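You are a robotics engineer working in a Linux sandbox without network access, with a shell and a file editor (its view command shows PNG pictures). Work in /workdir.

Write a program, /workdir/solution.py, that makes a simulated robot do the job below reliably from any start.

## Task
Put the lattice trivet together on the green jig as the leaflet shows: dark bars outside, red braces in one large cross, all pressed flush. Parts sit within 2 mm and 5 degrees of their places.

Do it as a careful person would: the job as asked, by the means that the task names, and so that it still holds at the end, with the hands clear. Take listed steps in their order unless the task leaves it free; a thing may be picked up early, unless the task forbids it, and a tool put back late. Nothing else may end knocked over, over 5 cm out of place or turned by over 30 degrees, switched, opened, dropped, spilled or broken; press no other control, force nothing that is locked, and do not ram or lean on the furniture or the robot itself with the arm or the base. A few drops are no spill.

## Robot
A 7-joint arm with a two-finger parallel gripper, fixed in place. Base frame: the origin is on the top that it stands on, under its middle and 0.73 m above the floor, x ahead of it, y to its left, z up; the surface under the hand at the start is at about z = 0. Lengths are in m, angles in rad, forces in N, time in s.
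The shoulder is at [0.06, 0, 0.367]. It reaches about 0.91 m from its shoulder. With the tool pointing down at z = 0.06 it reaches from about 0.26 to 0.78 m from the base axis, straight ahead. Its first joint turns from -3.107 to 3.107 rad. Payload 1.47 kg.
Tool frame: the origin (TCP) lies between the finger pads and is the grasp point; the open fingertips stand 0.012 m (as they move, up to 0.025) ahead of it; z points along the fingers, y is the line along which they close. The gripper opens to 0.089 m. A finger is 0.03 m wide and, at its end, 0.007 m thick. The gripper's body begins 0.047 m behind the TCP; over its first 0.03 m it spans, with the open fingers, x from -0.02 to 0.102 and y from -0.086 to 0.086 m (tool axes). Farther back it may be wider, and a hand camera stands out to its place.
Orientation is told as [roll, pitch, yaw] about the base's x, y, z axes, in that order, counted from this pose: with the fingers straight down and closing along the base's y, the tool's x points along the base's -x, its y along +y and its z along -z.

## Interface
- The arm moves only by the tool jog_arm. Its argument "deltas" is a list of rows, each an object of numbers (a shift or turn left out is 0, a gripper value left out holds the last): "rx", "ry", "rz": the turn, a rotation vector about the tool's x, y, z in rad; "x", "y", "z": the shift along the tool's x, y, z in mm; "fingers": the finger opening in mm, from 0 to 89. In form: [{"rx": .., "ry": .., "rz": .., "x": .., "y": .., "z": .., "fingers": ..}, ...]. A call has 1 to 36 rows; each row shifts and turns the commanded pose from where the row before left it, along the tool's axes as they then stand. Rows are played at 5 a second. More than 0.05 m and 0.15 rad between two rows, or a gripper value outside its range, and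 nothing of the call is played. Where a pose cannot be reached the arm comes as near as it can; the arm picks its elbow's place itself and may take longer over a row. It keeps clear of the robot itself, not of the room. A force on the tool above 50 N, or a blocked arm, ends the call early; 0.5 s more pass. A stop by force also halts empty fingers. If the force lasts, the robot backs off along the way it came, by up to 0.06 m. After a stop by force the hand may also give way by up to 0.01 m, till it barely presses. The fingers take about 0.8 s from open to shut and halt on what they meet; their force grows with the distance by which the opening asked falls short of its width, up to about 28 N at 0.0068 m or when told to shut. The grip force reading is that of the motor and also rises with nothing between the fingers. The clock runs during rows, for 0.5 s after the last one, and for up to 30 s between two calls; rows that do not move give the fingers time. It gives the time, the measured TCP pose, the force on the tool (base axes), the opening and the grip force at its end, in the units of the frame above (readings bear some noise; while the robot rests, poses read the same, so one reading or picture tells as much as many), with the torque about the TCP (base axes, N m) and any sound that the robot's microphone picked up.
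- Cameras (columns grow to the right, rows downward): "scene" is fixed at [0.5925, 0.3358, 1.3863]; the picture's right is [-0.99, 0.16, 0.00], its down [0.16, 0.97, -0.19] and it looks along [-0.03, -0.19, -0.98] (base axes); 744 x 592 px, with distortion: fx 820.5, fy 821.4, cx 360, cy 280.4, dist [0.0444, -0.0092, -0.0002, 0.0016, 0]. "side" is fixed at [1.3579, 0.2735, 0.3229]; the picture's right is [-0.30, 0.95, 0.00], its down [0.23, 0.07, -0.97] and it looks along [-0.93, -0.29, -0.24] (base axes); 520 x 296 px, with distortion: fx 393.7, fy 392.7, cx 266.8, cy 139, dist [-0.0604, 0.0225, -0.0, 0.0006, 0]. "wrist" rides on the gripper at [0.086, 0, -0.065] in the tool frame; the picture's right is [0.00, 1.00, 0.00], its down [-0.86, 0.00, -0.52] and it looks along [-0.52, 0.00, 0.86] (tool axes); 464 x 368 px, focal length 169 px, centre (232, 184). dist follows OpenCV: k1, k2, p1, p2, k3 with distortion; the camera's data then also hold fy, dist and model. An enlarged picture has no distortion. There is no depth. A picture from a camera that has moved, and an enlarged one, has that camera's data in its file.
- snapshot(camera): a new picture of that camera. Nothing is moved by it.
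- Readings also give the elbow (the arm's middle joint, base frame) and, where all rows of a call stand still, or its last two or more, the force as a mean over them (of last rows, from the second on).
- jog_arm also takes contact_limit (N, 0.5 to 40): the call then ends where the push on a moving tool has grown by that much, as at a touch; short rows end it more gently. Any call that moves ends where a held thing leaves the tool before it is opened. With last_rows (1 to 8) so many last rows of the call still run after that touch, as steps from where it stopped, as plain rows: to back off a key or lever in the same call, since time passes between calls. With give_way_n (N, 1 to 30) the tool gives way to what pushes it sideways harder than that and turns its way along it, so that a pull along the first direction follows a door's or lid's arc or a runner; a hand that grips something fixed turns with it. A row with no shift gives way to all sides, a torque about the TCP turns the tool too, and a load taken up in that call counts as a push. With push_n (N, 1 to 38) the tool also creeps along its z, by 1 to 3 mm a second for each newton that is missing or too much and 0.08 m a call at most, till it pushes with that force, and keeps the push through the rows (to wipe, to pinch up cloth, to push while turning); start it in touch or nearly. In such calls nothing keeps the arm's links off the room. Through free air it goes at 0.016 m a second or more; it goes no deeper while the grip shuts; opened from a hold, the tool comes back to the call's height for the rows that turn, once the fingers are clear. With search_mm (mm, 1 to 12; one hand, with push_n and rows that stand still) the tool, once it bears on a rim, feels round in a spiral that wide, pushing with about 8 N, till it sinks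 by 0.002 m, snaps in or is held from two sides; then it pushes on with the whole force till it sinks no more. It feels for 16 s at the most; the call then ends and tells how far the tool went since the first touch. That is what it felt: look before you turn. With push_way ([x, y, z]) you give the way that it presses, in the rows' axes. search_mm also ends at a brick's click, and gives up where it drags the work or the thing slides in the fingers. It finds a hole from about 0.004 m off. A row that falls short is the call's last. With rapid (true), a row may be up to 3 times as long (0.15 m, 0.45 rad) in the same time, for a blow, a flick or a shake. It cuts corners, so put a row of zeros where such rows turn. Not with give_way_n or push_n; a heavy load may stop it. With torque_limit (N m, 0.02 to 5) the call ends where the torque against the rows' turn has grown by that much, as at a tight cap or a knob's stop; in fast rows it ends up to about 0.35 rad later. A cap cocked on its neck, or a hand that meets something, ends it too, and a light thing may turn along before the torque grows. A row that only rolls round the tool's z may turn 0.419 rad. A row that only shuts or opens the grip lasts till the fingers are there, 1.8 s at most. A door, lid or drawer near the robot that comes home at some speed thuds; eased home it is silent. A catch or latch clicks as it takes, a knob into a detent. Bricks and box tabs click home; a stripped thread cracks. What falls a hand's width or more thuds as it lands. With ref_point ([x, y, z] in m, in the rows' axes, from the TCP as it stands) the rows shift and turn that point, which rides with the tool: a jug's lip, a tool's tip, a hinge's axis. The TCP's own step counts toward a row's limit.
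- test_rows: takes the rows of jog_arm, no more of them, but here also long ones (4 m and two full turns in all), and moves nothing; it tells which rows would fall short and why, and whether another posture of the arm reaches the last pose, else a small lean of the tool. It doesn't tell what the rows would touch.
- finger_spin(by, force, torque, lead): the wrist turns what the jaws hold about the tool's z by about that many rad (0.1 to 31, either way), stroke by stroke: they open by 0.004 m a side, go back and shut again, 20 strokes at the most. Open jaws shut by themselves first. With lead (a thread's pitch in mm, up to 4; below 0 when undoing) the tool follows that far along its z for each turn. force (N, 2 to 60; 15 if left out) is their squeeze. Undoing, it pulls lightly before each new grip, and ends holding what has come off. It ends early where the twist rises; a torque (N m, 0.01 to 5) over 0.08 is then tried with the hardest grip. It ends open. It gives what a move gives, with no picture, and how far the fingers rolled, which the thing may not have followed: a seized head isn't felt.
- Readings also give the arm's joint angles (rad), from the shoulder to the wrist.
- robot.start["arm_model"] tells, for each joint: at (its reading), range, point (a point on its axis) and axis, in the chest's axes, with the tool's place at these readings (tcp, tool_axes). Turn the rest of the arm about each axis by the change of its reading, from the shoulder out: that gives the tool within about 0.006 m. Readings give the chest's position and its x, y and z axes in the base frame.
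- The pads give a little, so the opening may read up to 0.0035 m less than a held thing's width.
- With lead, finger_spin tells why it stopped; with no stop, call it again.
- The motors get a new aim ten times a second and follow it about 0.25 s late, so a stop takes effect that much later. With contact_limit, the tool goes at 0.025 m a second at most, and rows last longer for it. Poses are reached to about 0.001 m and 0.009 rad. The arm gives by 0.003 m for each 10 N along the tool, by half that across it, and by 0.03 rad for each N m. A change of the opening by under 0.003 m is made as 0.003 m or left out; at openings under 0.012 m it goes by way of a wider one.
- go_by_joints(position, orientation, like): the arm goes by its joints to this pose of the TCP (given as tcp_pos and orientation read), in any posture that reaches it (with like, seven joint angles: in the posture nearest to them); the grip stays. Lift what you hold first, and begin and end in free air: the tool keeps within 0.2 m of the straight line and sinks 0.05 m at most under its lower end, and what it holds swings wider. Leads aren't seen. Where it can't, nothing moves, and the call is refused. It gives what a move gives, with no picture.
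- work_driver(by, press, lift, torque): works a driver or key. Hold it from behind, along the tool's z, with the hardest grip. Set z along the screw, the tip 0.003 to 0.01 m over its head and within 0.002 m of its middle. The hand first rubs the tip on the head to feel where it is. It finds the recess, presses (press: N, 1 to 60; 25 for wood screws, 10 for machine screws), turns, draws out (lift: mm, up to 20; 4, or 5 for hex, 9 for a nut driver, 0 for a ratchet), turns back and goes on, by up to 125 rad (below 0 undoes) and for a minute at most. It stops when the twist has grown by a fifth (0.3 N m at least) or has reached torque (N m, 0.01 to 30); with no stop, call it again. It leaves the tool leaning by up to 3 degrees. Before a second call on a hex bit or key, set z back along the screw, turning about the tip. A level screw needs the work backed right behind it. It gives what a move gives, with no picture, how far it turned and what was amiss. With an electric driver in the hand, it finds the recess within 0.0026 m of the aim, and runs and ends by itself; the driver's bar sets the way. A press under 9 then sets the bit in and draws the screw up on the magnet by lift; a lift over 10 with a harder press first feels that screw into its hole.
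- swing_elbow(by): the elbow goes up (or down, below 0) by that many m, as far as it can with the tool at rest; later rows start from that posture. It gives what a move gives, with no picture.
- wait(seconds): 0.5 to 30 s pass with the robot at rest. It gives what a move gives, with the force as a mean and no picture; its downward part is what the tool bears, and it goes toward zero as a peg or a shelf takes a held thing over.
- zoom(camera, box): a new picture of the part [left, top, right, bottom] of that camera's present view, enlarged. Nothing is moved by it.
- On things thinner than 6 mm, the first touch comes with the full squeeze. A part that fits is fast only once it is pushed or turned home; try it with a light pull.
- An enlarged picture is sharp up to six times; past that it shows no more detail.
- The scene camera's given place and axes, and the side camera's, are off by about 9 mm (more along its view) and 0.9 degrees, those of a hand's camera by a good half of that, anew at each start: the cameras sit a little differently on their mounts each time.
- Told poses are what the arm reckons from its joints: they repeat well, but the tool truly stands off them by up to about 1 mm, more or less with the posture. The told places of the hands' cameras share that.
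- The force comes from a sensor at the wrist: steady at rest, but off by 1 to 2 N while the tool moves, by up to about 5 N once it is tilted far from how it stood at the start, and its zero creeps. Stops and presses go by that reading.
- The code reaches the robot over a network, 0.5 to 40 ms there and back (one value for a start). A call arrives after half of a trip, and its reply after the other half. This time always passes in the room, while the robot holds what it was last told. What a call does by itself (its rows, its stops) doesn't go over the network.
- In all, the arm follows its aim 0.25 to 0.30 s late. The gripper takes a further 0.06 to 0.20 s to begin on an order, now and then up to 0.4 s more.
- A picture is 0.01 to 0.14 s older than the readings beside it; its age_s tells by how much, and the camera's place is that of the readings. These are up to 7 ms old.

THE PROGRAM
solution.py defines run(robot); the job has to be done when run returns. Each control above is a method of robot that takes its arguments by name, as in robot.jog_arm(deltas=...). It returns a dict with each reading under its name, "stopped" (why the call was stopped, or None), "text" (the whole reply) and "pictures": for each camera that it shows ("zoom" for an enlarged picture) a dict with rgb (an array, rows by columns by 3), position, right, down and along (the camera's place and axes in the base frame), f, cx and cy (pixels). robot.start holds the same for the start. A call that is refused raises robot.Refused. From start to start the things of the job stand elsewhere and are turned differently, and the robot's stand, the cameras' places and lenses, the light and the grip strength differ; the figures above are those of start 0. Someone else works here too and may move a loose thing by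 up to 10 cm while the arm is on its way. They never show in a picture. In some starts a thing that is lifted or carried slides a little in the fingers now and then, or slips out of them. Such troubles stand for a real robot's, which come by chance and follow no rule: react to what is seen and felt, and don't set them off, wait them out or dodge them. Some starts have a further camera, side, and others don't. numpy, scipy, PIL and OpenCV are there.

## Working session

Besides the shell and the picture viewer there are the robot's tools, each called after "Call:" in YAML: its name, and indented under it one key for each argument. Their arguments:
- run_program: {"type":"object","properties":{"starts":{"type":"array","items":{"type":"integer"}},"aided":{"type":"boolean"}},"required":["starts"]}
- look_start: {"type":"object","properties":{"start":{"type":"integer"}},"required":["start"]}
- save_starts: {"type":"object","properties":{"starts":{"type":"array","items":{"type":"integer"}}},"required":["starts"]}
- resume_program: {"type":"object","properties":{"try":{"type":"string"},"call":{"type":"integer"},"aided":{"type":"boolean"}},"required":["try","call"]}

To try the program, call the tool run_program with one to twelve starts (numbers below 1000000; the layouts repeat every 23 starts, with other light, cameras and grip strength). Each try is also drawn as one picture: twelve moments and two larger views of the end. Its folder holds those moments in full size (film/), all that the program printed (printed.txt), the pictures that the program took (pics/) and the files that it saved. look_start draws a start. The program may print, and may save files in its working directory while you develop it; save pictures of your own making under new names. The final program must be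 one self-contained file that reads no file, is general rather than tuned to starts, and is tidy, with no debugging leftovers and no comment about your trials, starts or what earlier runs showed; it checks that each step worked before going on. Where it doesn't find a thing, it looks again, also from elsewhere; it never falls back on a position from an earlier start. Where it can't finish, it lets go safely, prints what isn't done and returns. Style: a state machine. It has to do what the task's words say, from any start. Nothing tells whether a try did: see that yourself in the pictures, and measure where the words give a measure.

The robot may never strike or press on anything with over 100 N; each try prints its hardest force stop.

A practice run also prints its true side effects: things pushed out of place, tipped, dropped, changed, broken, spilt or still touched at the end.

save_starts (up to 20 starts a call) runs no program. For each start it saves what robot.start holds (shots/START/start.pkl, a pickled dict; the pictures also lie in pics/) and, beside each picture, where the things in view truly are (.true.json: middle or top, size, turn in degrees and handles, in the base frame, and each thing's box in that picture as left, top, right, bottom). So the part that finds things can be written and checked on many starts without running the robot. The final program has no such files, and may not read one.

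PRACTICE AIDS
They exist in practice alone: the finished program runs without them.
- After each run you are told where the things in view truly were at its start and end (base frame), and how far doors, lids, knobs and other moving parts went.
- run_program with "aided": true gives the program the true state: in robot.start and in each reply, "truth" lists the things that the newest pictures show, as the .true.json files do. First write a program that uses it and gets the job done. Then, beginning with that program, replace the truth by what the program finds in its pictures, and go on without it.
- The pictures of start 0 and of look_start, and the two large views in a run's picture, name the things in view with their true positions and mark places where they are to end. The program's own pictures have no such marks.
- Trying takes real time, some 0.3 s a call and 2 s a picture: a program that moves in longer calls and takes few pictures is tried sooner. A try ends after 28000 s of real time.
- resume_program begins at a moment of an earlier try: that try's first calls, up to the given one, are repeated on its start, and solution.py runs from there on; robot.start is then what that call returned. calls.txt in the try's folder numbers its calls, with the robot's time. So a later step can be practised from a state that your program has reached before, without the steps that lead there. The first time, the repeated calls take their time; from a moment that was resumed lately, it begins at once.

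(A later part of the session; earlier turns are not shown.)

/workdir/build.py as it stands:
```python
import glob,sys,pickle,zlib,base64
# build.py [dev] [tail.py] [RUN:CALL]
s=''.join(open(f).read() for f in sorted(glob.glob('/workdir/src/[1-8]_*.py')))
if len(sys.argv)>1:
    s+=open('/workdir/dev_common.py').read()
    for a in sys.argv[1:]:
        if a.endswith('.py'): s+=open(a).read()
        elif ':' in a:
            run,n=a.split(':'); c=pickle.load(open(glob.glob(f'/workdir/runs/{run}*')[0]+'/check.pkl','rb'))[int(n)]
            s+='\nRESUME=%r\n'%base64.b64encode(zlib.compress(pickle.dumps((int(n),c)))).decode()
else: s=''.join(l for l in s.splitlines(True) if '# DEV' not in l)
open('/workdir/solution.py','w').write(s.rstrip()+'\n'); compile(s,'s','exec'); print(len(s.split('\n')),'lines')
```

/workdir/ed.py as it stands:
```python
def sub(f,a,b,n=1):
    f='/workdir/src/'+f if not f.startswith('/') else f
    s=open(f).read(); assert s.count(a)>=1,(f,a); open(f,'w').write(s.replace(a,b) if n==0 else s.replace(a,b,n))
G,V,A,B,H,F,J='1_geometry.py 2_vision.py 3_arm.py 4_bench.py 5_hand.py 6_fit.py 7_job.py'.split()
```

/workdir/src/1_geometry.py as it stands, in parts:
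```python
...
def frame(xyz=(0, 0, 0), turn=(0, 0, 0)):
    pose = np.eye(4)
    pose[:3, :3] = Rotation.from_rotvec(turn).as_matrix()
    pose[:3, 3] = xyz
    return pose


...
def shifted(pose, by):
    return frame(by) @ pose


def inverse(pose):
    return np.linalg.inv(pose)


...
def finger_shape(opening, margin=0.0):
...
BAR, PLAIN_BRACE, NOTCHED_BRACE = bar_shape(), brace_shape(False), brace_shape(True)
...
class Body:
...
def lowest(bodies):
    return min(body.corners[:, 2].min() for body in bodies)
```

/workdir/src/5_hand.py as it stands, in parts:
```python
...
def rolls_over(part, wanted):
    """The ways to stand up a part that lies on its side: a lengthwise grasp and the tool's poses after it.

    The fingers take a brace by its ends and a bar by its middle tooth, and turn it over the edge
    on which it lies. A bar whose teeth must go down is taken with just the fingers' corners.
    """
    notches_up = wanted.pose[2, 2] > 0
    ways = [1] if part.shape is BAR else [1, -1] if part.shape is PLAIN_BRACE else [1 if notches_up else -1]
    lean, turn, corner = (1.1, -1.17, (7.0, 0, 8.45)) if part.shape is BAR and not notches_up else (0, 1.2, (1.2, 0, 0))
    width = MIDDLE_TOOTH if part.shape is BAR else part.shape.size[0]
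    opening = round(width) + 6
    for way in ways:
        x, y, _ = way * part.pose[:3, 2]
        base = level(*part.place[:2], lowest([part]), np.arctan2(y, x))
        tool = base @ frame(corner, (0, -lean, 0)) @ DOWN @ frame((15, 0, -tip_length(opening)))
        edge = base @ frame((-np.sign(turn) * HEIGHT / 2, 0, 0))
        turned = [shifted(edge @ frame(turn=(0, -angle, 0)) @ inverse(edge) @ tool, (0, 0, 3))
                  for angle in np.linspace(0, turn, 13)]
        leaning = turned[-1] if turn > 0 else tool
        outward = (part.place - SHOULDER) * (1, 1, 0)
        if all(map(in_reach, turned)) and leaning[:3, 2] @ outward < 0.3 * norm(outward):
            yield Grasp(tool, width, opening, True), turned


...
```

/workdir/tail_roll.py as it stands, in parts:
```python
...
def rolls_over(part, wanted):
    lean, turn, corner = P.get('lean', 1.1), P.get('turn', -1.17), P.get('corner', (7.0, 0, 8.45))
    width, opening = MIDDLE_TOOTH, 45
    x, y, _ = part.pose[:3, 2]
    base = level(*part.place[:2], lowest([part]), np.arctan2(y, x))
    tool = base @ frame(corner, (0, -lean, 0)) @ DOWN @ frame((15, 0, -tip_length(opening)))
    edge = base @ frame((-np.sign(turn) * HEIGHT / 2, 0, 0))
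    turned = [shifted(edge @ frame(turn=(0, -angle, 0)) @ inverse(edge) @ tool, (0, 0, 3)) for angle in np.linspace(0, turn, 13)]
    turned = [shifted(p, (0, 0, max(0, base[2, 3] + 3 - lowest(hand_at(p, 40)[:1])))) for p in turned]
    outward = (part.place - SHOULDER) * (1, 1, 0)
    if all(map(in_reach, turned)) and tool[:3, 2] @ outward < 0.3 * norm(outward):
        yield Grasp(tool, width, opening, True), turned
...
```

```bash
cd /workdir && cat src/6_fit.py src/7_job.py dev_common.py
```

```text
# ---------------------------------------------------------------- fitting a part

@dataclass
class Step:
    name: str
    part: Body
    entry: float
    depth: float


def leaflet_steps():
    """The parts in the leaflet's order: each in the jig's frame, with the height at which it
    enters its place and how far the fingers may reach down its sides."""
    steps, layers = [], (('lower', 0, np.eye(4), 6, 10), ('upper', np.pi / 2, DOWN, HEIGHT, 7.5))
    for layer, heading, side_up, entry, depth in layers:
        for colour, line in zip(('dark', 'dark', 'light', 'light'), LINES[[0, 3, 1, 2]]):
            pose = level(0, 0, HEIGHT / 2, heading) @ frame((0, line, 0)) @ side_up
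            steps.append(Step(f'{layer} {colour} bar', Body(BAR, pose, colour, True), entry, depth))
    for name, heading, side_up in (('lower', np.pi / 4, np.eye(4)), ('upper', -np.pi / 4, DOWN)):
        pose = level(0, 0, HEIGHT / 2, heading) @ side_up
        steps.append(Step(f'{name} middle brace', Body(NOTCHED_BRACE, pose, 'red', True), HEIGHT, 6.0))
    for x, y in product((-PITCH, PITCH), repeat=2):
        pose = level(x, y, HEIGHT / 2, np.arctan2(y, x))
        steps.append(Step('corner brace', Body(PLAIN_BRACE, pose, 'red', True), HEIGHT, 6.0))
    return steps


def lie_of(part, wanted):
    """How a part of the wanted kind lies: 'right', 'side' or 'upside down'. None for any other part."""
    if not (part.known and part.colour == wanted.colour and part.shape is wanted.shape):
        return None
    upright = part.pose[2, 2] * wanted.pose[2, 2]
    if abs(upright) < 0.7:
        return 'side'
    return 'right' if upright > 0 or part.shape is PLAIN_BRACE else 'upside down'


class Fitter:
    """Sets the held part into its place on the jig and presses it home."""

    def __init__(self, arm, bench, handler):
        self.arm, self.bench, self.handler = arm, bench, handler

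    def release_height(self, seat):
        """How far above its seat the part is let go: the fingers cannot open inside a cell."""
        held, bench = self.handler.held, self.bench
        if held.shape is BAR:
            return 0.0
        fingers = Body(finger_shape(18), bench.jig.pose @ seat @ inverse(held.pose))
        return bench.jig.place[2] + HEIGHT + 1.0 - lowest([fingers])

    def seats(self, step):
        """The ways round in which the part can go to its place as it is held, in the jig's frame."""
        held, bench = self.handler.held, self.bench
        if abs(held.pose[0, 0]) < 0.9 or abs(held.pose[0, 3]) > 12:
            return []
        seat = step.part.pose @ (np.eye(4) if self.handler.carried.pose[2, 2] * step.part.pose[2, 2] > 0 else DOWN)
        found = []
        for seat in (seat, seat @ HALF_TURN):
            height = self.release_height(seat)
            tool = shifted(bench.jig.pose @ seat @ inverse(held.pose), (0, 0, height))
            room = clearance([Body(finger_shape(20), tool)], [bench.jig] + bench.placed, 2)
            if height < 10.5 and room > 0.5 and -tool[2, 2] > np.cos(0.15) and in_reach(tool):
                found.append((abs(polar(tool)[3]), seat))
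        return [seat for _, seat in sorted(found, key=lambda entry: entry[0])]

    def carry_over(self, step):
        """Bring the part over its place. Gives its seat, or None if it is not held well for that."""
        held, bench = self.handler.held, self.bench
        for seat in self.seats(step):
            tool = bench.jig.pose @ seat @ inverse(held.pose)
            path = bench.route(shifted(tool, (0, 0, step.entry + 6)), held, then=[tool])
            if path:
                self.arm.travel(*path, step=45.0)
                return seat
        return None

    def sight(self, seat):
        """Measure the held part and the lattice in the same pictures; gives the tool's pose with the part seated."""
        arm, bench, handler = self.arm, self.bench, self.handler
        part = handler.carried
        views = bench.close_ups(part) + [arm.look('wrist', square(part.place, 70, bench.jig.place[2]))]
        handler.measure_held(views)
        lattice = [body.at(body.pose) for body in [bench.jig] + bench.placed]
        support = fit(views, lattice, [handler.carried] + bench.loose,
                      (1, 1, 0.3, 0.001, 0.001, 0.003), (2, 1.2, 0.8, 0.8))
        d = inverse(bench.jig.pose) @ lattice[0].pose  # DEV
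        print('    lattice', round(support, 2), d[:3, 3], 1000 * turn_of(d))  # DEV
        jig = lattice[0] if support > 0.3 else bench.jig
        return jig.pose @ seat @ inverse(handler.held.pose)

    def insert(self, step, seat):
        """Lower the part into its place; False if it does not go in."""
        arm = self.arm
        tool = self.sight(seat)
        release = self.release_height(seat)
        arm.settle(shifted(tool, (0, 0, step.entry + 3)))
        e = inverse(tool) @ arm.pose  # DEV
        print('    err', e[:3, 3], 1000 * turn_of(e), 'release', release)  # DEV
        if self.feel_in(tool[2, 3] + release, 0.0 if release else 2.5):
            return True
        arm.travel(shifted(tool, (0, 0, step.entry + 6)), step=4.0)
        return False

    def feel_in(self, goal, overshoot):
        """Lower the tool to a height. Where the part bears on a rim, go the way that the rim pushes it,
        or else try beside that place."""
        arm = self.arm
        first, zero = arm.aim, arm.force
        beside = [(0.8, 0), (-0.8, 0), (0, 0.7), (0, -0.7), (1.6, 0), (-1.6, 0)]
        for attempt in range(10):
            arm.move(shifted(arm.aim, (0, 0, goal - overshoot - arm.aim[2, 3])), step=1.0, contact_limit=4)
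            touch = arm.pose[2, 3]
            print('    above', touch - goal, (inverse(first) @ arm.pose)[:2, 3], (inverse(first) @ arm.aim)[:2, 3])  # DEV
            if touch - goal < (1.3 if attempt < 3 else 4.3):
                return True
            arm.move(shifted(arm.aim, (0, 0, -2)), step=1.0, rest=3)
            push = (arm.force - zero) * (1, 1, 0)
            print('      push', arm.pose[2, 3] - goal, (inverse(first) @ arm.pose)[:2, 3], (arm.force - zero) @ first[:3, :3])  # DEV
            if norm(push) > 0.8:
                aside = shifted(arm.aim, push / norm(push) * min(0.9, 0.3 + 0.2 * norm(push)))
            elif arm.pose[2, 3] < touch - 1.4:
                continue
            elif beside:
                aside = first @ frame((*beside.pop(0), 0))
            else:
                break
            aside = shifted(aside, (0, 0, touch + 1.5 - aside[2, 3]))
            arm.move(shifted(arm.aim, (0, 0, 3)), aside, step=3.0, rest=0)
        return False

    def flush_pose(self, spot):
        """The tool's pose with the shut fingertips resting on the finished lattice, along a spot's x."""
        flush = level(*spot[:2, 3], self.bench.jig.place[2] + HEIGHT + tip_length(0), heading_of(spot))
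        return min((flush @ DOWN, flush @ HALF_TURN @ DOWN), key=lambda pose: (not in_reach(pose), self.arm.gap(pose)))

    def press(self, spot):
        """Press on the lattice with the shut fingertips, harder if need be; tells whether it is flush there."""
        arm, tool = self.arm, self.flush_pose(spot)
        if arm.gap(tool) > 40:
            self.bench.go(shifted(tool, (0, 0, 30)))
        for force in (12, 28):
            arm.travel(shifted(tool, (0, 0, 13)), opening=0.0, rest=5)
            arm.move(shifted(tool, (0, 0, -3 - force / 3)), step=1.5, contact_limit=force)
            proud = arm.pose[2, 3] - tool[2, 3]
            print('    proud', force, proud)  # DEV
            if proud < 1.3:
                break
        arm.travel(shifted(tool, (0, 0, 30)), step=10.0)
        return -1.9 < proud < 1.3

    def press_all(self):
        """Press on the ends of the bars and on the braces that are in; tells whether all is flush."""
        spots = []
        for part in self.bench.placed:
            for along in (LINES[0], LINES[-1]) if part.shape is BAR else (0,):
                spot = part.pose @ frame((along, 0, 0))
                if all(norm((spot - other)[:3, 3]) > 10 for other in spots):
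                    spots.append(spot)
        return all(map(self.press, spots))

    def square_up(self):
        """Pinch each bar where it should lie: that draws a lattice that rides on the jig's teeth over its slots."""
        arm, bench, opening = self.arm, self.bench, 32
        for part in bench.placed:
            tool = shifted(self.flush_pose(part.pose), (0, 0, -5))
            if part.shape is BAR and clearance([Body(finger_shape(opening), tool)], bench.solids(), 3) > 2:
                bench.go(shifted(tool, (0, 0, 25)))
                arm.set_fingers(opening)
                if arm.move(tool, step=2.0, contact_limit=4):
                    arm.move(opening=0.0, rest=1)
                self.handler.let_go(opening)


# ---------------------------------------------------------------- the job

PATIENCE, ROUNDS = 140, 3


class Job:
    """A state machine: each state is a method that gives the next one."""

    def __init__(self, robot):
        self.arm = Arm(robot)
        self.bench = Bench(self.arm)
        self.handler = Handler(self.arm, self.bench)
        self.fitter = Fitter(self.arm, self.bench, self.handler)
        self.steps = leaflet_steps()
        self.part = None        # the loose part that is being dealt with
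        self.hemmed_in = None   # a part for which room is being made
        self.astray = None      # a part that may lie on the jig or on other parts
        self.effort = 0         # the states that have run since the last part went in
        self.rounds_due = 0     # how often the whole lattice may yet be pressed to get it flush
        self.is_flush = True
        self.searches = self.pressings = 0

    @property
    def step(self):
        return self.steps[len(self.bench.placed)]

    @property
    def seated(self):
        """The step's part as it will sit on the jig."""
        return self.step.part.at(self.bench.jig.pose @ self.step.part.pose)

    def work(self, state):
        while state:
            print('STATE', state.__name__, len(self.bench.placed))  # DEV
            self.effort += 1
            try:
                state = state() if self.effort < PATIENCE else self.give_up()
            except (Setback, self.arm.robot.Refused) as setback:
                print(f'Setback: {setback}.')
                state = self.recover

    def calibrate(self):
        self.bench.find_jig_from_afar()
        self.bench.measure_jig()
        self.bench.align_scene_camera()
        return self.survey

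    def survey(self):
        self.bench.survey()
        return self.choose

    def choose(self):
        """Pick the next thing to do for the step at hand."""
        bench = self.bench
        bench.untwist()
        checkpoint(self)  # DEV
        if self.astray:
            return self.rescue
        if self.rounds_due:
            return self.press_all
        if len(bench.placed) == len(self.steps):
            return self.finish
        wanted = self.step.part
        alike = sorted((part for part in bench.loose if part.colour == wanted.colour),
                       key=lambda part: norm(part.place - bench.jig.place))
        right, side, upside_down = ([part for part in alike if lie_of(part, wanted) == lie]
                                    for lie in ('right', 'side', 'upside down'))
        wanted_so = sum(lie_of(step.part, wanted) == 'upside down' for step in self.steps[len(bench.placed):])
        for state, parts in ((self.take, right), (self.inspect, [part for part in alike if not part.known]),
                             (self.roll_over, side), (self.take, upside_down[wanted_so:])):
            if parts:
                self.part, self.hemmed_in = parts[0], None
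                return state
        return self.search

    def search(self):
        """Look for a missing part: in turn with the fixed camera, with the hand camera, and on the jig."""
        self.searches += 1
        if self.searches % 4 == 2:
            self.bench.scan()
        elif self.searches % 4 == 0:
            self.astray = self.step.part.at(shifted(self.bench.jig.pose, (0, 0, HEIGHT)))
        else:
            self.bench.survey()
        return self.choose

    def inspect(self):
        if not self.bench.inspect(self.part):
            self.astray = self.part
        return self.choose

    def take(self):
        if len(self.handler.tried_grasps) > 1 and self.handler.rake(self.part):
            return self.find_again
        if not self.handler.take(self.part, self.step.depth if self.part.known else 6.0):
            return self.make_room
        if self.part is self.astray:
            self.astray, self.rounds_due = None, ROUNDS
        return self.insert if lie_of(self.part, self.step.part) == 'right' else self.set_down

    def make_room(self):
        """No grasp fits: draw the part nearer, or take a neighbour out of the way, or slide it free."""
        part, bench = self.part, self.bench
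        if self.handler.rake(part):
            return self.find_again
        neighbours = [(clearance([part], [other], 110), other) for other in bench.loose if other is not part]
        for gap, other in sorted(neighbours, key=lambda entry: entry[0]):
            if gap < 110 and not other.known:
                self.part = other
                return self.inspect
            if gap < 110 and self.handler.take(other, 7.5):
                self.hemmed_in = part
                return self.set_down
        if bench.margin > LEAST_MARGIN:
            bench.margin = LEAST_MARGIN
            return self.take
        if self.handler.drag(part):
            return self.find_again
        bench.forget(part)
        raise Setback('a part cannot be gripped where it lies')

    def find_again(self):
        """Look where a part has come to lie after it was slid along the table."""
        self.handler.tried_grasps = []
        if self.part is self.astray:
            self.astray = None
        return self.survey

    def roll_over(self):
        return self.choose if self.handler.roll_over(self.part, self.step.part) else self.take

    def set_down(self):
        """Lay the held part down as the next move needs it: far from a hemmed-in part, with room
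        for rolling it over, or so that it tips off its wrong side."""
        handler, wanted = self.handler, self.step.part
        lie = lie_of(handler.carried, wanted)
        if self.hemmed_in:
            done = handler.set_down(lambda lying: clearance([lying], [self.hemmed_in], 120) > 110)
        elif lie == 'side':
            done = handler.set_down(lambda lying: handler.can_roll(lying, wanted))
        else:
            done = lie == 'upside down' and (handler.set_down(tilt=0.85) or handler.set_down(tilt=-0.85))
        if not (done or handler.set_down()):
            raise Setback('there is no free place on the bench')
        return self.choose

    def insert(self):
        seat = self.fitter.carry_over(self.step)
        if seat is None:
            return self.set_down
        self.astray, self.pressings = self.seated, 0
        if not self.fitter.insert(self.step, seat):
            self.handler.held.known, self.rounds_due = False, ROUNDS
            raise Setback(f'the {self.step.name} did not go in')
        self.handler.let_go(round(self.arm.width) + 8, 15)
        return self.press

    def press(self):
        """Press the part home, feel that it is flush and see that it is in its place."""
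        self.pressings += 1
        if not self.fitter.press(self.seated.pose):
            raise Setback(f'the {self.step.name} is not flush')
        if self.pressings == 1 and not self.bench.is_in_place(self.seated):
            raise Setback(f'the {self.step.name} is not seen in its place')
        self.bench.placed.append(self.seated)
        self.astray, self.bench.margin = None, MARGIN
        self.effort = self.searches = self.pressings = 0
        if len(self.bench.placed) == len(self.steps):
            self.rounds_due = ROUNDS
        return self.choose

    def press_all(self):
        """Go over the whole lattice: at the end, and when it may have come up with a part that was lifted off it."""
        self.rounds_due -= 1
        if not self.is_flush:
            self.fitter.square_up()
        self.is_flush = self.fitter.press_all()
        if self.is_flush:
            self.rounds_due = 0
        return self.choose

    def rescue(self):
        """Find a part that has gone astray and take it up, unless it has fallen into its place."""
        self.part = self.astray = self.bench.locate_stray(self.astray)
        if self.part is None:
            return self.survey
        off = norm(self.part.corners[:, None] - self.seated.corners).min(1).max()
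        print('    off', off)  # DEV
        if self.part.colour == self.step.part.colour and off < 5 and self.pressings < 2:
            self.bench.forget(self.part)
            return self.press
        return self.take

    def recover(self):
        arm, bench, handler = self.arm, self.bench, self.handler
        if handler.held and not arm.gripping:
            held, handler.held = handler.held, None
            pose = arm.last_grip @ held.pose
            fallen = Body(held.shape, level(*pose[:2, 3], bench.ground + 28, heading_of(pose)), held.colour)
            if clearance([fallen], [bench.jig], 45) < 45:
                self.astray = fallen
        if not handler.held:
            arm.move(shifted(arm.aim, (0, 0, np.clip(110 - arm.aim[2, 3], 0, 70))), step=15.0)
        if len(bench.furniture) == 1:
            return self.calibrate
        bench.untwist(handler.held)
        return self.set_down if handler.held else self.choose if self.astray else self.survey

    def finish(self):
        self.bench.go(self.bench.over_jig(130, back=30))
        self.arm.set_fingers(60); self.arm.look('wrist')  # DEV
        print('The trivet is put together.' if self.is_flush else 'Not done: the lattice is not flush.')

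    def give_up(self):
        arm, handler = self.arm, self.handler
        print('Not done:', ', '.join(step.name for step in self.steps[len(self.bench.placed):]) or 'moving clear')
        with suppress(Setback, arm.robot.Refused):
            if handler.held and not handler.set_down():
                arm.move(shifted(arm.aim, (0, 0, -arm.aim[2, 3])), step=4.0, contact_limit=4)
        with suppress(Setback, arm.robot.Refused):
            arm.set_fingers(min(89.0, arm.width + 9))
            arm.move(shifted(arm.aim, (0, 0, max(0, 150 - arm.aim[2, 3]))))


def run(robot):
    job = Job(robot)
    job.work(job.calibrate)


# ======== DEV
import pickle, time, io, base64, zlib, traceback
np.set_printoptions(precision=3, suppress=True, linewidth=200)
SHAPES = dict(BAR=BAR, PLAIN_BRACE=PLAIN_BRACE, NOTCHED_BRACE=NOTCHED_BRACE, JIG=JIG, LEAFLET=LEAFLET, STAND=STAND, BEHIND_LEAFLET=BEHIND_LEAFLET)
import builtins
_out = open('log.txt', 'w')
def print(*a, **k): builtins.print(*a, file=_out, flush=True)
def say(*a): print(*a); builtins.print(*a)
def freeze(o):
    if isinstance(o, Shape): return ('@shape', next((k for k, v in SHAPES.items() if v is o), 'BAR'))
    if isinstance(o, Body): return ('@body', freeze(o.shape), o.pose, o.colour, o.known)
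    if isinstance(o, list): return [freeze(x) for x in o if not isinstance(x, View)]
    if isinstance(o, dict): return {k: freeze(x) for k, x in o.items()}
    return o if isinstance(o, (np.ndarray, int, float, str, type(None), np.floating, np.integer)) else '@skip'
def thaw(o):
    if isinstance(o, tuple): return SHAPES[o[1]] if o[0] == '@shape' else Body(thaw(o[1]), *o[2:])
    if isinstance(o, list): return [thaw(x) for x in o]
    if isinstance(o, dict): return {k: thaw(x) for k, x in o.items() if not (isinstance(x, str) and x == '@skip')}
    return o
CHECK = {}
def checkpoint(job):
    n = job.arm.robot.n
    CHECK[n] = {k: freeze({a: b for a, b in vars(o).items() if a != 'first_pictures'}) for k, o in (('arm', job.arm), ('bench', job.bench))}
    CHECK[n]['first'] = {k: dict({a: b for a, b in p.items() if a != 'rgb'}, shape=p['rgb'].shape) for k, p in job.arm.first_pictures.items()}
    print('CHECKPOINT', n)
class Spy:
    def __init__(s, robot, verbose=True):
        s.r = robot; s.start = robot.start; s.Refused = robot.Refused; s.n = 0; s.verbose = verbose; s.pics = 0; s.t = 0
    def __getattr__(s, name):
        def call(**kw):
            s.n += 1
            r = getattr(s.r, name)(**kw)
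            if name == 'zoom': s.pics += 1
            if 'tcp_pos' in r: s.t = r['time_s']; s.last = r
            if s.verbose and name == 'test_rows' and 'fall short' in r['text']: print('   #%d test' % s.n, r['text'][:200].replace('\n', ' | '))
            if s.verbose and 'tcp_pos' in r:
                extra = {k: v for k, v in kw.items() if k not in ('deltas', 'like', 'position', 'orientation')}
                snd = {k: v for k, v in r.items() if k not in ('stopped', 'text', 'time_s', 'tcp_pos', 'orientation', 'wrist_force', 'moment', 'width', 'grasp_force', 'joint angles', 'elbow', 'chest position', 'chest axes', 'pictures') and 'joints allow' not in k and 'stopped in' not in k}
                print('   #%d %s n%d' % (s.n, name[:3], len(kw.get('deltas', []))), extra or '', (1000 * np.array(r['tcp_pos'])).round(1), 'F', r['wrist_force'], 'w', round(1000 * r['width'], 1), 'M', r['moment'], 'q', np.round(r['joint angles'], 1), 't', r['time_s'], (r['stopped'] or '').replace('the force on the tool changed by as much as was asked; the commanded pose now lies on the row\'s line, as far along as the tool got', 'touch'), snd or '')
            return r
        return call
LOG = []
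_look = Arm.look
def look(self, camera, *a, **k):
    v = _look(self, camera, *a, **k)
    LOG.append(dict(cam=camera, n=self.robot.n, jpg=cv2.imencode('.png', v.raw)[1], gains=v.gains, f=v.f, cx=v.centre[0] + .5, cy=v.centre[1] + .5, carrier=v.carrier.copy(), mount=v.mount.copy(), w=round(self.width)))
    return v
Arm.look = look
def save_log(): pickle.dump(LOG, open('log.pkl', 'wb')); pickle.dump(CHECK, open('check.pkl', 'wb'))

RESUME = None
def make_job(robot):
    robot = Spy(robot)
    if RESUME is None:
        job = Job(robot); return job, job.calibrate
    n, c = pickle.loads(zlib.decompress(base64.b64decode(RESUME))); robot.n = n
    start = dict(robot.wait(seconds=0.5)); start['pictures'] = {k: dict(p, rgb=np.full(p['shape'], (90, 110, 130), np.uint8)) for k, p in c['first'].items()}
    robot.start = start; job = Job(robot)
    vars(job.arm).update(thaw(c['arm'])); vars(job.bench).update(thaw(c['bench']))
    return job, job.survey
def run(robot):
    t0 = time.time(); job, state = make_job(robot); r = job.arm.robot
    try: main(job, state)
    except Exception: say(traceback.format_exc()[-700:])
    save_log()
    say('placed', len(job.bench.placed), 'real %d cpu %d calls %d pics %d t %d' % (time.time() - t0, time.process_time(), r.n, r.pics, r.t))
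def main(job, state): job.work(state)
```

```bash
cd /workdir && python3 - <<'E'
from ed import *
sub(H,"""    lean, turn, corner = (1.1, -1.17, (7.0, 0, 8.45)) if part.shape is BAR and not notches_up else (0, 1.2, (1.2, 0, 0))
""","""    teeth_down = part.shape is BAR and not notches_up
    lean, turn, corner = (1.17, -1.26, (7.5, 0, 8.8)) if teeth_down else (0, 1.2, (1.2, 0, 0))
""")
sub(H,"""        turned = [shifted(edge @ frame(turn=(0, -angle, 0)) @ inverse(edge) @ tool, (0, 0, 3))
                  for angle in np.linspace(0, turn, 13)]
""","""        turned = [edge @ frame(turn=(0, -angle, 0)) @ inverse(edge) @ tool for angle in np.linspace(0, turn, 13)]
        dips = [max(0, base[2, 3] - lowest([Body(finger_shape(round(width)), pose)])) for pose in turned]
        turned = [shifted(pose, (0, 0, 3 + dip)) for pose, dip in zip(turned, dips)]
""")
E
python3 build.py dev; cat src/4_bench.py
```

```text
1982 lines
# ---------------------------------------------------------------- what is on the bench

COLOURS = ('dark', 'light', 'red')
TRAVEL_OPENING = 24.0
HIGH = 350.0
MARGIN, LEAST_MARGIN = 5.0, -1.0    # to the leaflet's shape, which is oversize


def square(middle, reach, z=0.0):
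    return np.array([(middle[0] + x, middle[1] + y, z) for x in (-reach, reach) for y in (-reach, reach)])


def section(body, start, end):
    """The corners of a body's box between two places along it."""
    _, width, height = body.shape.size / 2
    return apply(body.pose, box(start, end, -width, width, -height, height).reshape(-1, 3))


def droop(held):
    """How much lower than measured a part may hang that is held off its middle."""
    return 0.1 * norm(held.place[:2])


def sweep(stops, step):
    """Poses a row apart on a way that runs through polar stops."""
    path = []
    for a, b in zip(stops, stops[1:]):
        change = b - a
        length = norm(change[:3] * (1, max(a[0], b[0]), 1))
        count = int(np.ceil(max(length / step, (abs(change[1] + change[3]) + norm(change[4:])) / 0.13) - 1e-6))
        path += [from_polar(*(a + change * (i + 1) / count)) for i in range(count)]
    return path


class Bench:
    """Finds the jig, the leaflet and the parts, and moves the hand among them."""

    def __init__(self, arm):
        self.arm = arm
        self.jig = None
        self.furniture = [Body(STAND, np.eye(4))]
        self.loose, self.placed = [], []
        self.scene_views, self.stray_eyes = [], []
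        self.parkings = 0
        self.margin = MARGIN

    @property
    def ground(self):
        return self.jig.place[2] - PLATE[2]

    def is_on_table(self, part):
        beside_jig = np.abs(apply(inverse(self.jig.pose), part.place)[:2]) > PLATE[:2] / 2
        return lowest([part]) < self.ground + 3 and beside_jig.any()

    def is_clear(self, bodies, extra=0.0):
        """Whether the bodies keep off the robot's stand and the leaflet."""
        stand, *beside = self.furniture
        return all(clearance(bodies, others, margin + 1) > margin
                   for others, margin in (([stand], self.margin + 7), (beside, self.margin + extra)))

    def solids(self, without=None):
        return [body for body in [self.jig] + self.placed + self.loose if body is not without]

    def obstacles(self, without=None):
        return self.solids(without) + self.furniture

    def over_jig(self, z, roll=0.0, back=0.0):
        radius, azimuth = polar(self.jig.pose @ DOWN)[:2]
        return from_polar(radius, azimuth, z, roll) @ frame((-back, 0, 0))

    def route(self, goal, held=None, then=()):
        """A free way to a pose, as low as the things on the bench allow; `held` is in the tool frame."""
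        opening = max(round(self.arm.width), TRAVEL_OPENING)

        def movers(pose):
            return hand_at(pose, opening) + ([held.at(pose @ held.pose)] if held else [])

        def is_free(pose):
            return in_reach(pose, FULL_STRETCH) and self.is_clear(movers(pose))

        def above(pose):
            """The nearest stop over the things on the bench from which the wrist can rise past the shoulder."""
            outward, upward = LEAST_STRETCH + 10 - norm(wrist_of(pose)[:2]), floor - lowest(movers(pose))
            return polar(pose) + (max(0, outward), 0, max(0, upward), 0, 0, 0)

        def paths():
            first, last, hub = above(self.arm.aim), above(goal), polar(self.over_jig(0))
            for height in (0, 120, 190, 270, HIGH):
                a, b = (np.r_[stop[:2], max(height, stop[2]), stop[3:]] for stop in (first, last))
                up, down = sweep([polar(self.arm.aim), first, a], 16), sweep([b, last, polar(goal)], 16)
                over = [np.r_[hub[:2], max(a[2], b[2]), roll, 0, 0] for roll in (a[3], b[3])]
                for stops in ([], [np.r_[b[:3], a[3], b[4:]]], [np.r_[a[:3], b[3], a[4:]]], over):
                    across = sweep([a, *stops, b], 16 if held else 40)
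                    if all(is_free(pose) and lowest(movers(pose)) > floor - 3 for pose in across):
                        yield up + up[-1:] + across + across[-1:] * bool(down) + down + [goal]

        if not is_free(goal):
            return None
        tops = [self.jig.place[2] + HEIGHT] + [part.corners[:, 2].max() for part in self.loose]
        floor = max(tops) + (9 + droop(held) if held else 13)
        for path in islice(paths(), 12):
            follows, arrives = self.arm.try_out(path + list(then))
            if follows or not arrives:
                return path if follows else None
        return None

    def go(self, goal, held=None):
        path = self.route(goal, held)
        if path is None:
            raise Setback('there is no free way')
        self.arm.travel(*path, step=45.0)

    def untwist(self, held=None):
        """Bring a twisted arm back to its plain posture, high over the bench."""
        arm, azimuth = self.arm, polar(self.over_jig(0))[1]
        if not arm.twisted:
            return
        plain = from_polar(360, azimuth, HIGH)
        goals = plain, from_polar(360, azimuth, HIGH, polar(arm.aim)[3]), from_polar(440, azimuth, 250)
        path = next(filter(None, (self.route(goal, held) for goal in goals)), None)
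        arm.move(*path or [shifted(arm.aim, (0, 0, HIGH - arm.aim[2, 3]))], step=45.0)
        if arm.pose[2, 3] > 200:
            with suppress(arm.robot.Refused):
                arm.straighten(plain)

    def find_jig_from_afar(self):
        arm = self.arm
        radius, azimuth, _, roll, _, _ = polar(arm.pose)
        arm.travel(from_polar(radius, azimuth, HIGH, roll))
        for swing in (0.0, 0.5, -0.5, 1.0):
            if swing:
                arm.straighten(from_polar(330, azimuth + swing, HIGH))
            self.scene_views = [arm.look('scene')]
            pose = find_jig(self.scene_views[0], PLATE[2])
            if pose is not None:
                self.jig = Body(JIG, pose, 'green')
                return
        raise Setback('the jig is not in sight')

    def measure_jig(self):
        """Feel the jig's height, then fit its pose and the hand camera's mount to views from all round."""
        arm = self.arm
        arm.straighten(self.over_jig(HIGH))
        arm.travel(self.over_jig(250, back=-50), opening=TRAVEL_OPENING)
        view = arm.look('wrist')
        view.gains = arm.gains['wrist'] = white_balance(view.raw)
        pose = find_jig(view, self.jig.place[2])
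        if pose is None:
            raise Setback('the hand camera does not see the jig')
        self.jig.pose = pose
        arm.travel(self.over_jig(150), self.over_jig(PLATE[2] + tip_length(0) + 18), opening=0.0)
        if arm.move(shifted(arm.aim, (0, 0, -33)), step=1.0, rest=0, contact_limit=4):
            raise Setback('the jig was not felt')
        self.jig.pose[2, 3] = arm.pose[2, 3] - tip_length(0)
        views = []
        for roll, z in ((0.0, 150), (1.5, 120), (-1.5, 120)):
            arm.travel(shifted(arm.aim, (0, 0, 20)), self.over_jig(z, roll, back=20), opening=TRAVEL_OPENING)
            views += [arm.look('wrist', square(apply(self.jig.pose, (x, y, 0)), 40, self.jig.place[2]))
                      for x in (-80, 80) for y in (-70, 70)]
        for turn in (0, np.pi / 2):
            jig = self.jig.at(self.jig.pose @ level(0, 0, 0, turn))
            for view in views:
                view.mount = arm.mount
            support = fit(views, [jig], [], (10, 10, 0.1, 0.001, 0.001, 0.05),
                          (32, 22, 15, 10, 6, 3, 2, 1.2, 0.8, 0.8), (5, 5, 5, 0.015, 0.015, 0.015))
            print('    jig', support, jig.place, turn_of(jig.pose), (views[0].mount - arm.told_mount)[:3, 3], turn_of(inverse(arm.told_mount) @ views[0].mount))  # DEV
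            if support > 0.72:
                self.jig, arm.mount = jig, views[0].mount
                return
        raise Setback('the jig does not match its pictures')

    def align_scene_camera(self):
        """Correct the fixed camera by the jig, and find the leaflet in its pictures."""
        arm = self.arm
        radius, azimuth = polar(self.over_jig(0))[:2]
        arm.travel(self.over_jig(HIGH))
        for swing in (0.7, -0.7):
            arm.travel(*sweep([polar(arm.aim), np.array([300, azimuth + swing, HIGH, 0, 0, 0])], 40), step=45.0)
            self.scene_views.append(arm.look('scene'))
        poses = [pose for pose in (find_jig(view, self.jig.place[2]) for view in self.scene_views) if pose is not None]
        if not poses:
            raise Setback('the fixed camera does not see the jig')
        quarters = round((heading_of(self.jig.pose) - heading_of(poses[-1])) / (np.pi / 2))
        seen = self.jig.at(poses[-1] @ level(0, 0, 0, quarters * np.pi / 2))
        fit(self.scene_views, [seen], [], (8, 8, 12, 0.008, 0.008, 0.03), (8, 5, 3, 2, 2))
        print('    scene', seen.place - self.jig.place, turn_of(inverse(seen.pose) @ self.jig.pose))  # DEV
        arm.scene_error = self.jig.pose @ inverse(seen.pose) @ arm.scene_error
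        for view in self.scene_views:
            view.carrier = arm.scene_error
        leaflet = find_leaflet(self.scene_views, self.jig, self.ground)
        if leaflet is None:
            raise Setback('the leaflet is not in sight')
        self.furniture += [leaflet, Body(BEHIND_LEAFLET, leaflet.pose)]

    def note_parts(self, views, middle, reach):
        """Forget the parts that the views show to be gone and add those that are new."""
        def is_gone(part):
            half = 0.4 * part.shape.size[0]
            spots = [(x, y, 0) for x in np.linspace(-half, half, 9) for y in range(-10, 11, 4)]
            return share(views, apply(part.flat, spots), BARE) > 0.85

        def is_same(part, pose):
            along, across, _ = np.abs(apply(inverse(part.flat), pose[:3, 3]))
            return along < 0.3 * part.shape.size[0] and across < 11

        self.loose = [part for part in self.loose if not is_gone(part)]
        z = self.ground + HEIGHT / 2
        for colour in COLOURS:
            for pose in find_parts(views, colour, middle, reach, z, self.furniture[:2], [self.jig]):
                if not any(part.colour == colour and is_same(part, pose) for part in self.loose):
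                    self.loose.append(Body(PLAIN_BRACE if colour == 'red' else BAR, pose, colour))

    def survey(self):
        """Move the arm aside, each time to another place, and look over the bench with the fixed camera."""
        radius, azimuth = polar(self.over_jig(0))[:2]
        leaflet_side = np.sign(wrap(polar(self.furniture[1].pose @ DOWN)[1] - azimuth))
        swing = (-0.9, 0.7, -0.4, 0.3)[self.parkings % 4] * leaflet_side
        self.parkings += 1
        self.go(from_polar(300, np.clip(azimuth + swing, -1.9, 1.9), HIGH))
        self.scene_views = [self.arm.look('scene', square(corner, 250)) for corner in square(self.jig.place, 250)]
        self.note_parts(self.scene_views, self.jig.place, 560)

    def scan(self):
        """Look over the bench with the hand camera, for what the fixed camera misses."""
        azimuth = polar(self.over_jig(0))[1]
        for roll, swing in product((0.0, 2.3), (-0.8, 0.0, 0.8)):
            path = self.route(from_polar(480, azimuth + swing, 300, roll))
            if path:
                self.arm.travel(*path, step=45.0, opening=TRAVEL_OPENING)
                middle = self.arm.pose[:3, 3] * (1, 1, 0)
                views = [self.arm.look('wrist', square(corner, 150)) for corner in square(middle, 140)]
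                self.note_parts(views, middle, 290)

    def side_view(self, part, tried, wide=False):
        """The way to a pose from which the hand camera sees a part's side and, if `wide`, the space about it."""
        arm, options, scale = self.arm, [], 1.7 if wide else 1.0
        now, azimuth = polar(arm.aim), polar(part.flat @ DOWN)[1]
        tangent = np.array([np.sin(azimuth), -np.cos(azimuth), 0])
        for eighths, side, along, lean in product(range(8), (-100, 100, -70, 70), (0, -45, 45), (0, 0.3, 0.6, -0.4)):
            eye = apply(part.flat, scale * np.array([along, side, 150]))
            pose = frame(turn=lean * tangent) @ level(0, 0, 0, heading_of(part.pose) + eighths * np.pi / 4) @ DOWN
            pose[:3, 3] = eye - pose[:3, :3] @ arm.mount[:3, 3]
            if in_reach(pose):
                radius, _, _, roll, _, _ = polar(pose)
                cost = (15 * abs(roll - now[3]) + 10 * abs(roll) + 25 * bool(eighths % 4) + 0.3 * abs(along)
                        - abs(side) + 100 * abs(lean) + max(0, 270 - radius)
                        + sum(max(0, 150 - norm(eye - old) / scale) for old in tried))
                options.append((cost, pose))
        points = apply(part.pose, part.shape.points[::3])
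        about = ground_grid(part.place, 112, 32, part.place[2]).reshape(-1, 3) + (16, 16, 0) if wide else points
        for most_hidden in (0.1, 0.5, np.inf):
            for _, pose in sorted(options, key=lambda option: option[0]):
                lens = arm.lens('wrist', pose)
                covers = self.furniture[:2] + ([] if wide else self.solids(part))
                if lens.sees(points).all() and 1 - lens.sees(about, covers).mean() < most_hidden:
                    path = self.route(pose)
                    if path:
                        return path
        raise Setback('a part cannot be seen from the side')

    def close_ups(self, part):
        half = part.shape.size[0] / 2
        ends = [(-half, 0), (0, half)] if part.shape is BAR else [(-half, half)]
        return [self.arm.look('wrist', section(part, *end), 16) for end in ends]

    def inspect(self, part):
        """Look at a part from the side, to tell its shape and pose. False if it is there but stays unclear."""
        tried = []
        while len(tried) < 2:
            self.arm.travel(*self.side_view(part, tried), step=45.0, opening=TRAVEL_OPENING)
            views = self.close_ups(part) + [self.arm.look('wrist', square(part.place, 100))]
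            tried.append(views[0].eye)
            self.note_parts(views, part.place, 170)
            if part not in self.loose:
                return True
            for other in self.loose:
                if other is not part and not other.known and 0 < clearance([part], [other], 60) < 60:
                    self.refit(views, other, 8)
            found = identify(views, part, self.solids(part), self.ground)
            if found:
                self.replace(part, found)
                return True
        return False

    def replace(self, rough, found):
        """List a part in place of its rough sighting, and of any other sighting of it."""
        self.loose = [found] + [part for part in self.loose if part is not rough and (
            part.colour != found.colour or found.distance(part.place[None])[0] > 2)]

    def locate_stray(self, rough):
        """Look from three sides for a part that may lie on other things. Gives it, or None."""
        self.forget(rough)
        found = None
        for wide, border in ((True, 160 - rough.shape.size[0] / 2), (False, 30)):
            views, guess = [], found or rough
            for _ in range(3):
                path = self.side_view(guess, self.stray_eyes[-4:], wide)
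                self.arm.travel(*path, step=45.0, opening=TRAVEL_OPENING)
                views.append(self.arm.look('wrist', guess.corners, border))
                self.stray_eyes.append(views[-1].eye)
            found = find_stray(views, guess, self.solids(), self.ground) or found
            if found is None:
                return None
        self.replace(rough, found)
        return found

    def forget(self, part):
        self.loose = [other for other in self.loose if other is not part]

    def refit(self, views, part, reach):
        """Bring a loose part's pose up to date, if the views show it near where it was."""
        moved, others = part.at(part.pose), self.solids(part)
        reaches = [r for r in (8, 5, 3, 1.5, 1, 0.8) if r <= reach]
        support = fit(views, [moved], others, lying_spread(part.pose, reach, 0.01 * reach), reaches)
        wrong = mismatch(views, moved, others)
        print('    refit', part.colour, round(support, 2), round(wrong, 3), round(end_support(views, moved, others), 2), moved.place - part.place)  # DEV
        if support < 0.35 or wrong > (0.2 if end_support(views, moved, others) > 0.4 else 0.03):
            return False
        part.pose = moved.pose
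        return True

    def is_in_place(self, part):
        """Whether the hand camera sees a part on the jig where it should be."""
        self.arm.set_fingers(TRAVEL_OPENING)
        seen = part.at(part.pose)
        return self.refit(self.close_ups(part), seen, 3) and norm(seen.corners - part.corners).max() < 4
```

Call:
run_program:
  starts: [69,72,70,74,76,79,81,30]

```text
start 69: the program ran to its end; ended at 773 s after 652 calls; force stops 0; side effects: none; picture: runs/036_start69/film.png
truly, at the start (base frame, m): 
truly, at the end (base frame, m): dark lattice bar middle [0.5, 0.08, 0.02], turned -180.0 degrees; dark lattice bar middle [0.422, 0.002, 0.02], turned -90.0 degrees; pale lattice bar middle [0.5, -0.024, 0.02], turned 0.0 degrees; pale lattice bar middle [0.373, 0.266, 0.008], turned -140.0 degrees; pale lattice bar middle [0.5, 0.028, 0.02], turned 180.0 degrees; pale lattice bar middle [0.419, 0.199, 0.008], turned -151.0 degrees; dark lattice bar middle [0.5, -0.076, 0.02], turned -180.0 degrees; dark lattice bar middle [0.155, 0.121, 0.006], turned -84.0 degrees; corner brace middle [0.698, -0.187, 0.008], turned 98.0 degrees; corner brace middle [0.824, -0.213, 0.008], turned -54.0 degrees; corner brace middle [0.614, 0.167, 0.008], turned -15.0 degrees; corner brace middle [0.539, -0.171, 0.008], turned 54.0 degrees; notched centre brace middle [0.376, -0.145, 0.008], turned 142.0 degrees; notched centre brace middle [0.242, -0.211, 0.008], turned -160.0 degrees; leaflet middle [0.547, -0.343, 0.133], turned 179.0 degrees
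placed 5 real 664 cpu 84 calls 652 pics 295 t 773

start 72: the program ran to its end; ended at 1237 s after 791 calls; force stops 0; side effects: none; picture: runs/036_start72/film.png
truly, at the start (base frame, m): 
truly, at the end (base frame, m): dark lattice bar middle [0.5, 0.08, 0.02], turned -180.0 degrees; dark lattice bar middle [0.578, 0.002, 0.02], turned 90.0 degrees; pale lattice bar middle [0.5, 0.028, 0.02], turned 0.0 degrees; pale lattice bar middle [0.526, 0.002, 0.02], turned -90.0 degrees; pale lattice bar middle [0.5, -0.024, 0.02], turned -180.0 degrees; pale lattice bar middle [0.474, 0.002, 0.02], turned -90.0 degrees; dark lattice bar middle [0.5, -0.076, 0.02], turned -180.0 degrees; dark lattice bar middle [0.422, 0.002, 0.02], turned 90.0 degrees; corner brace middle [0.449, -0.051, 0.02], turned -135.0 degrees; corner brace middle [0.553, -0.051, 0.02], turned 135.0 degrees; corner brace middle [0.448, 0.053, 0.02], turned -45.0 degrees; corner brace middle [0.553, 0.054, 0.02], turned -135.0 degrees; notched centre brace middle [0.501, 0.002, 0.02], turned -135.0 degrees; notched centre brace middle [0.501, 0.002, 0.02], turned 134.0 degrees; leaflet middle [0.464, -0.331, 0.133], turned 179.0 degrees
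placed 14 real 887 cpu 60 calls 791 pics 208 t 1236

start 70: the program ran to its end; ended at 823 s after 553 calls; force stops 0; side effects: none; picture: runs/036_start70/film.png
truly, at the start (base frame, m): 
truly, at the end (base frame, m): dark lattice bar middle [0.3, -0.22, 0.02], turned 180.0 degrees; dark lattice bar middle [0.378, -0.298, 0.02], turned -90.0 degrees; pale lattice bar middle [0.3, -0.272, 0.02], turned 180.0 degrees; pale lattice bar middle [0.326, -0.298, 0.02], turned -90.0 degrees; pale lattice bar middle [0.3, -0.324, 0.02], turned 180.0 degrees; pale lattice bar middle [0.274, -0.298, 0.02], turned -90.0 degrees; dark lattice bar middle [0.3, -0.376, 0.02], turned 0.0 degrees; dark lattice bar middle [0.222, -0.298, 0.02], turned -90.0 degrees; corner brace middle [0.248, -0.246, 0.02], turned 135.0 degrees; corner brace middle [0.353, -0.246, 0.02], turned 46.0 degrees; corner brace middle [0.248, -0.35, 0.02], turned 45.0 degrees; corner brace middle [0.352, -0.35, 0.02], turned -45.0 degrees; notched centre brace middle [0.3, -0.298, 0.02], turned 45.0 degrees; notched centre brace middle [0.3, -0.298, 0.02], turned -45.0 degrees; leaflet middle [0.302, -0.622, 0.133], turned 178.0 degrees
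placed 14 real 614 cpu 39 calls 553 pics 166 t 823

start 74: the program ran to its end; ended at 1263 s after 800 calls; force stops 1, the hardest at 50 N; side effects: none; picture: runs/036_start74/film.png
truly, at the start (base frame, m): 
truly, at the end (base frame, m): dark lattice bar middle [0.376, -0.4, 0.02], turned -90.0 degrees; dark lattice bar middle [0.298, -0.478, 0.02], turned 180.0 degrees; pale lattice bar middle [0.272, -0.4, 0.02], turned 90.0 degrees; pale lattice bar middle [0.299, -0.374, 0.02], turned 0.0 degrees; pale lattice bar middle [0.324, -0.4, 0.02], turned -90.0 degrees; pale lattice bar middle [0.299, -0.426, 0.02], turned 0.0 degrees; dark lattice bar middle [0.22, -0.4, 0.02], turned -90.0 degrees; dark lattice bar middle [0.298, -0.322, 0.02], turned -180.0 degrees; corner brace middle [0.351, -0.348, 0.02], turned 45.0 degrees; corner brace middle [0.246, -0.348, 0.02], turned 136.0 degrees; corner brace middle [0.351, -0.453, 0.02], turned -45.0 degrees; corner brace middle [0.246, -0.452, 0.02], turned -135.0 degrees; notched centre brace middle [0.299, -0.4, 0.02], turned 135.0 degrees; notched centre brace middle [0.299, -0.4, 0.02], turned -135.0 degrees; leaflet middle [0.608, -0.521, 0.133], turned -88.0 degrees
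placed 14 real 908 cpu 59 calls 800 pics 230 t 1262

start 76: the program ran to its end; ended at 805 s after 544 calls; force stops 0; side effects: none; picture: runs/036_start76/film.png
truly, at the start (base frame, m): 
truly, at the end (base frame, m): 
placed 14 real 627 cpu 40 calls 544 pics 162 t 804

start 79: the program ran to its end; ended at 1018 s after 776 calls; force stops 0; side effects: none; picture: runs/036_start79/film.png
truly, at the start (base frame, m): 
truly, at the end (base frame, m): dark lattice bar middle [0.4, -0.376, 0.02], turned 180.0 degrees; dark lattice bar middle [0.322, -0.298, 0.02], turned -90.0 degrees; pale lattice bar middle [0.4, -0.324, 0.02], turned 180.0 degrees; pale lattice bar middle [0.374, -0.298, 0.02], turned -90.0 degrees; pale lattice bar middle [0.4, -0.272, 0.02], turned 0.0 degrees; pale lattice bar middle [0.426, -0.298, 0.02], turned -90.0 degrees; dark lattice bar middle [0.4, -0.22, 0.02], turned 180.0 degrees; dark lattice bar middle [0.478, -0.298, 0.02], turned -90.0 degrees; corner brace middle [0.452, -0.35, 0.02], turned 135.0 degrees; corner brace middle [0.452, -0.247, 0.02], turned 45.0 degrees; corner brace middle [0.347, -0.246, 0.02], turned -46.0 degrees; corner brace middle [0.823, -0.383, 0.005], turned -117.0 degrees; notched centre brace middle [0.4, -0.298, 0.02], turned 45.0 degrees; notched centre brace middle [0.4, -0.298, 0.02], turned 135.0 degrees
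placed 13 real 841 cpu 59 calls 776 pics 239 t 1018

start 81: the program ran to its end; ended at 1286 s after 835 calls; force stops 0; side effects: none; picture: runs/036_start81/film.png
truly, at the start (base frame, m): 
truly, at the end (base frame, m): 
placed 14 real 981 cpu 94 calls 835 pics 264 t 1286

start 30: the program ran to its end; ended at 948 s after 637 calls; force stops 0; side effects: none; picture: runs/036_start30/film.png
truly, at the start (base frame, m): 
truly, at the end (base frame, m): dark lattice bar middle [0.4, -0.376, 0.02], turned -180.0 degrees; dark lattice bar middle [0.322, -0.298, 0.02], turned -90.0 degrees; pale lattice bar middle [0.4, -0.324, 0.02], turned 180.0 degrees; pale lattice bar middle [0.374, -0.298, 0.02], turned -90.0 degrees; pale lattice bar middle [0.4, -0.272, 0.02], turned 0.0 degrees; pale lattice bar middle [0.426, -0.298, 0.02], turned -90.0 degrees; dark lattice bar middle [0.4, -0.22, 0.02], turned 0.0 degrees; dark lattice bar middle [0.478, -0.298, 0.02], turned -90.0 degrees; corner brace middle [0.348, -0.35, 0.02], turned -135.0 degrees; corner brace middle [0.453, -0.35, 0.02], turned -45.0 degrees; corner brace middle [0.452, -0.246, 0.02], turned 45.0 degrees; corner brace middle [0.348, -0.246, 0.02], turned -45.0 degrees; notched centre brace middle [0.4, -0.298, 0.02], turned 45.0 degrees; notched centre brace middle [0.4, -0.298, 0.02], turned 135.0 degrees; leaflet middle [0.371, -0.616, 0.133], turned -175.0 degrees
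placed 14 real 741 cpu 49 calls 637 pics 187 t 947
```

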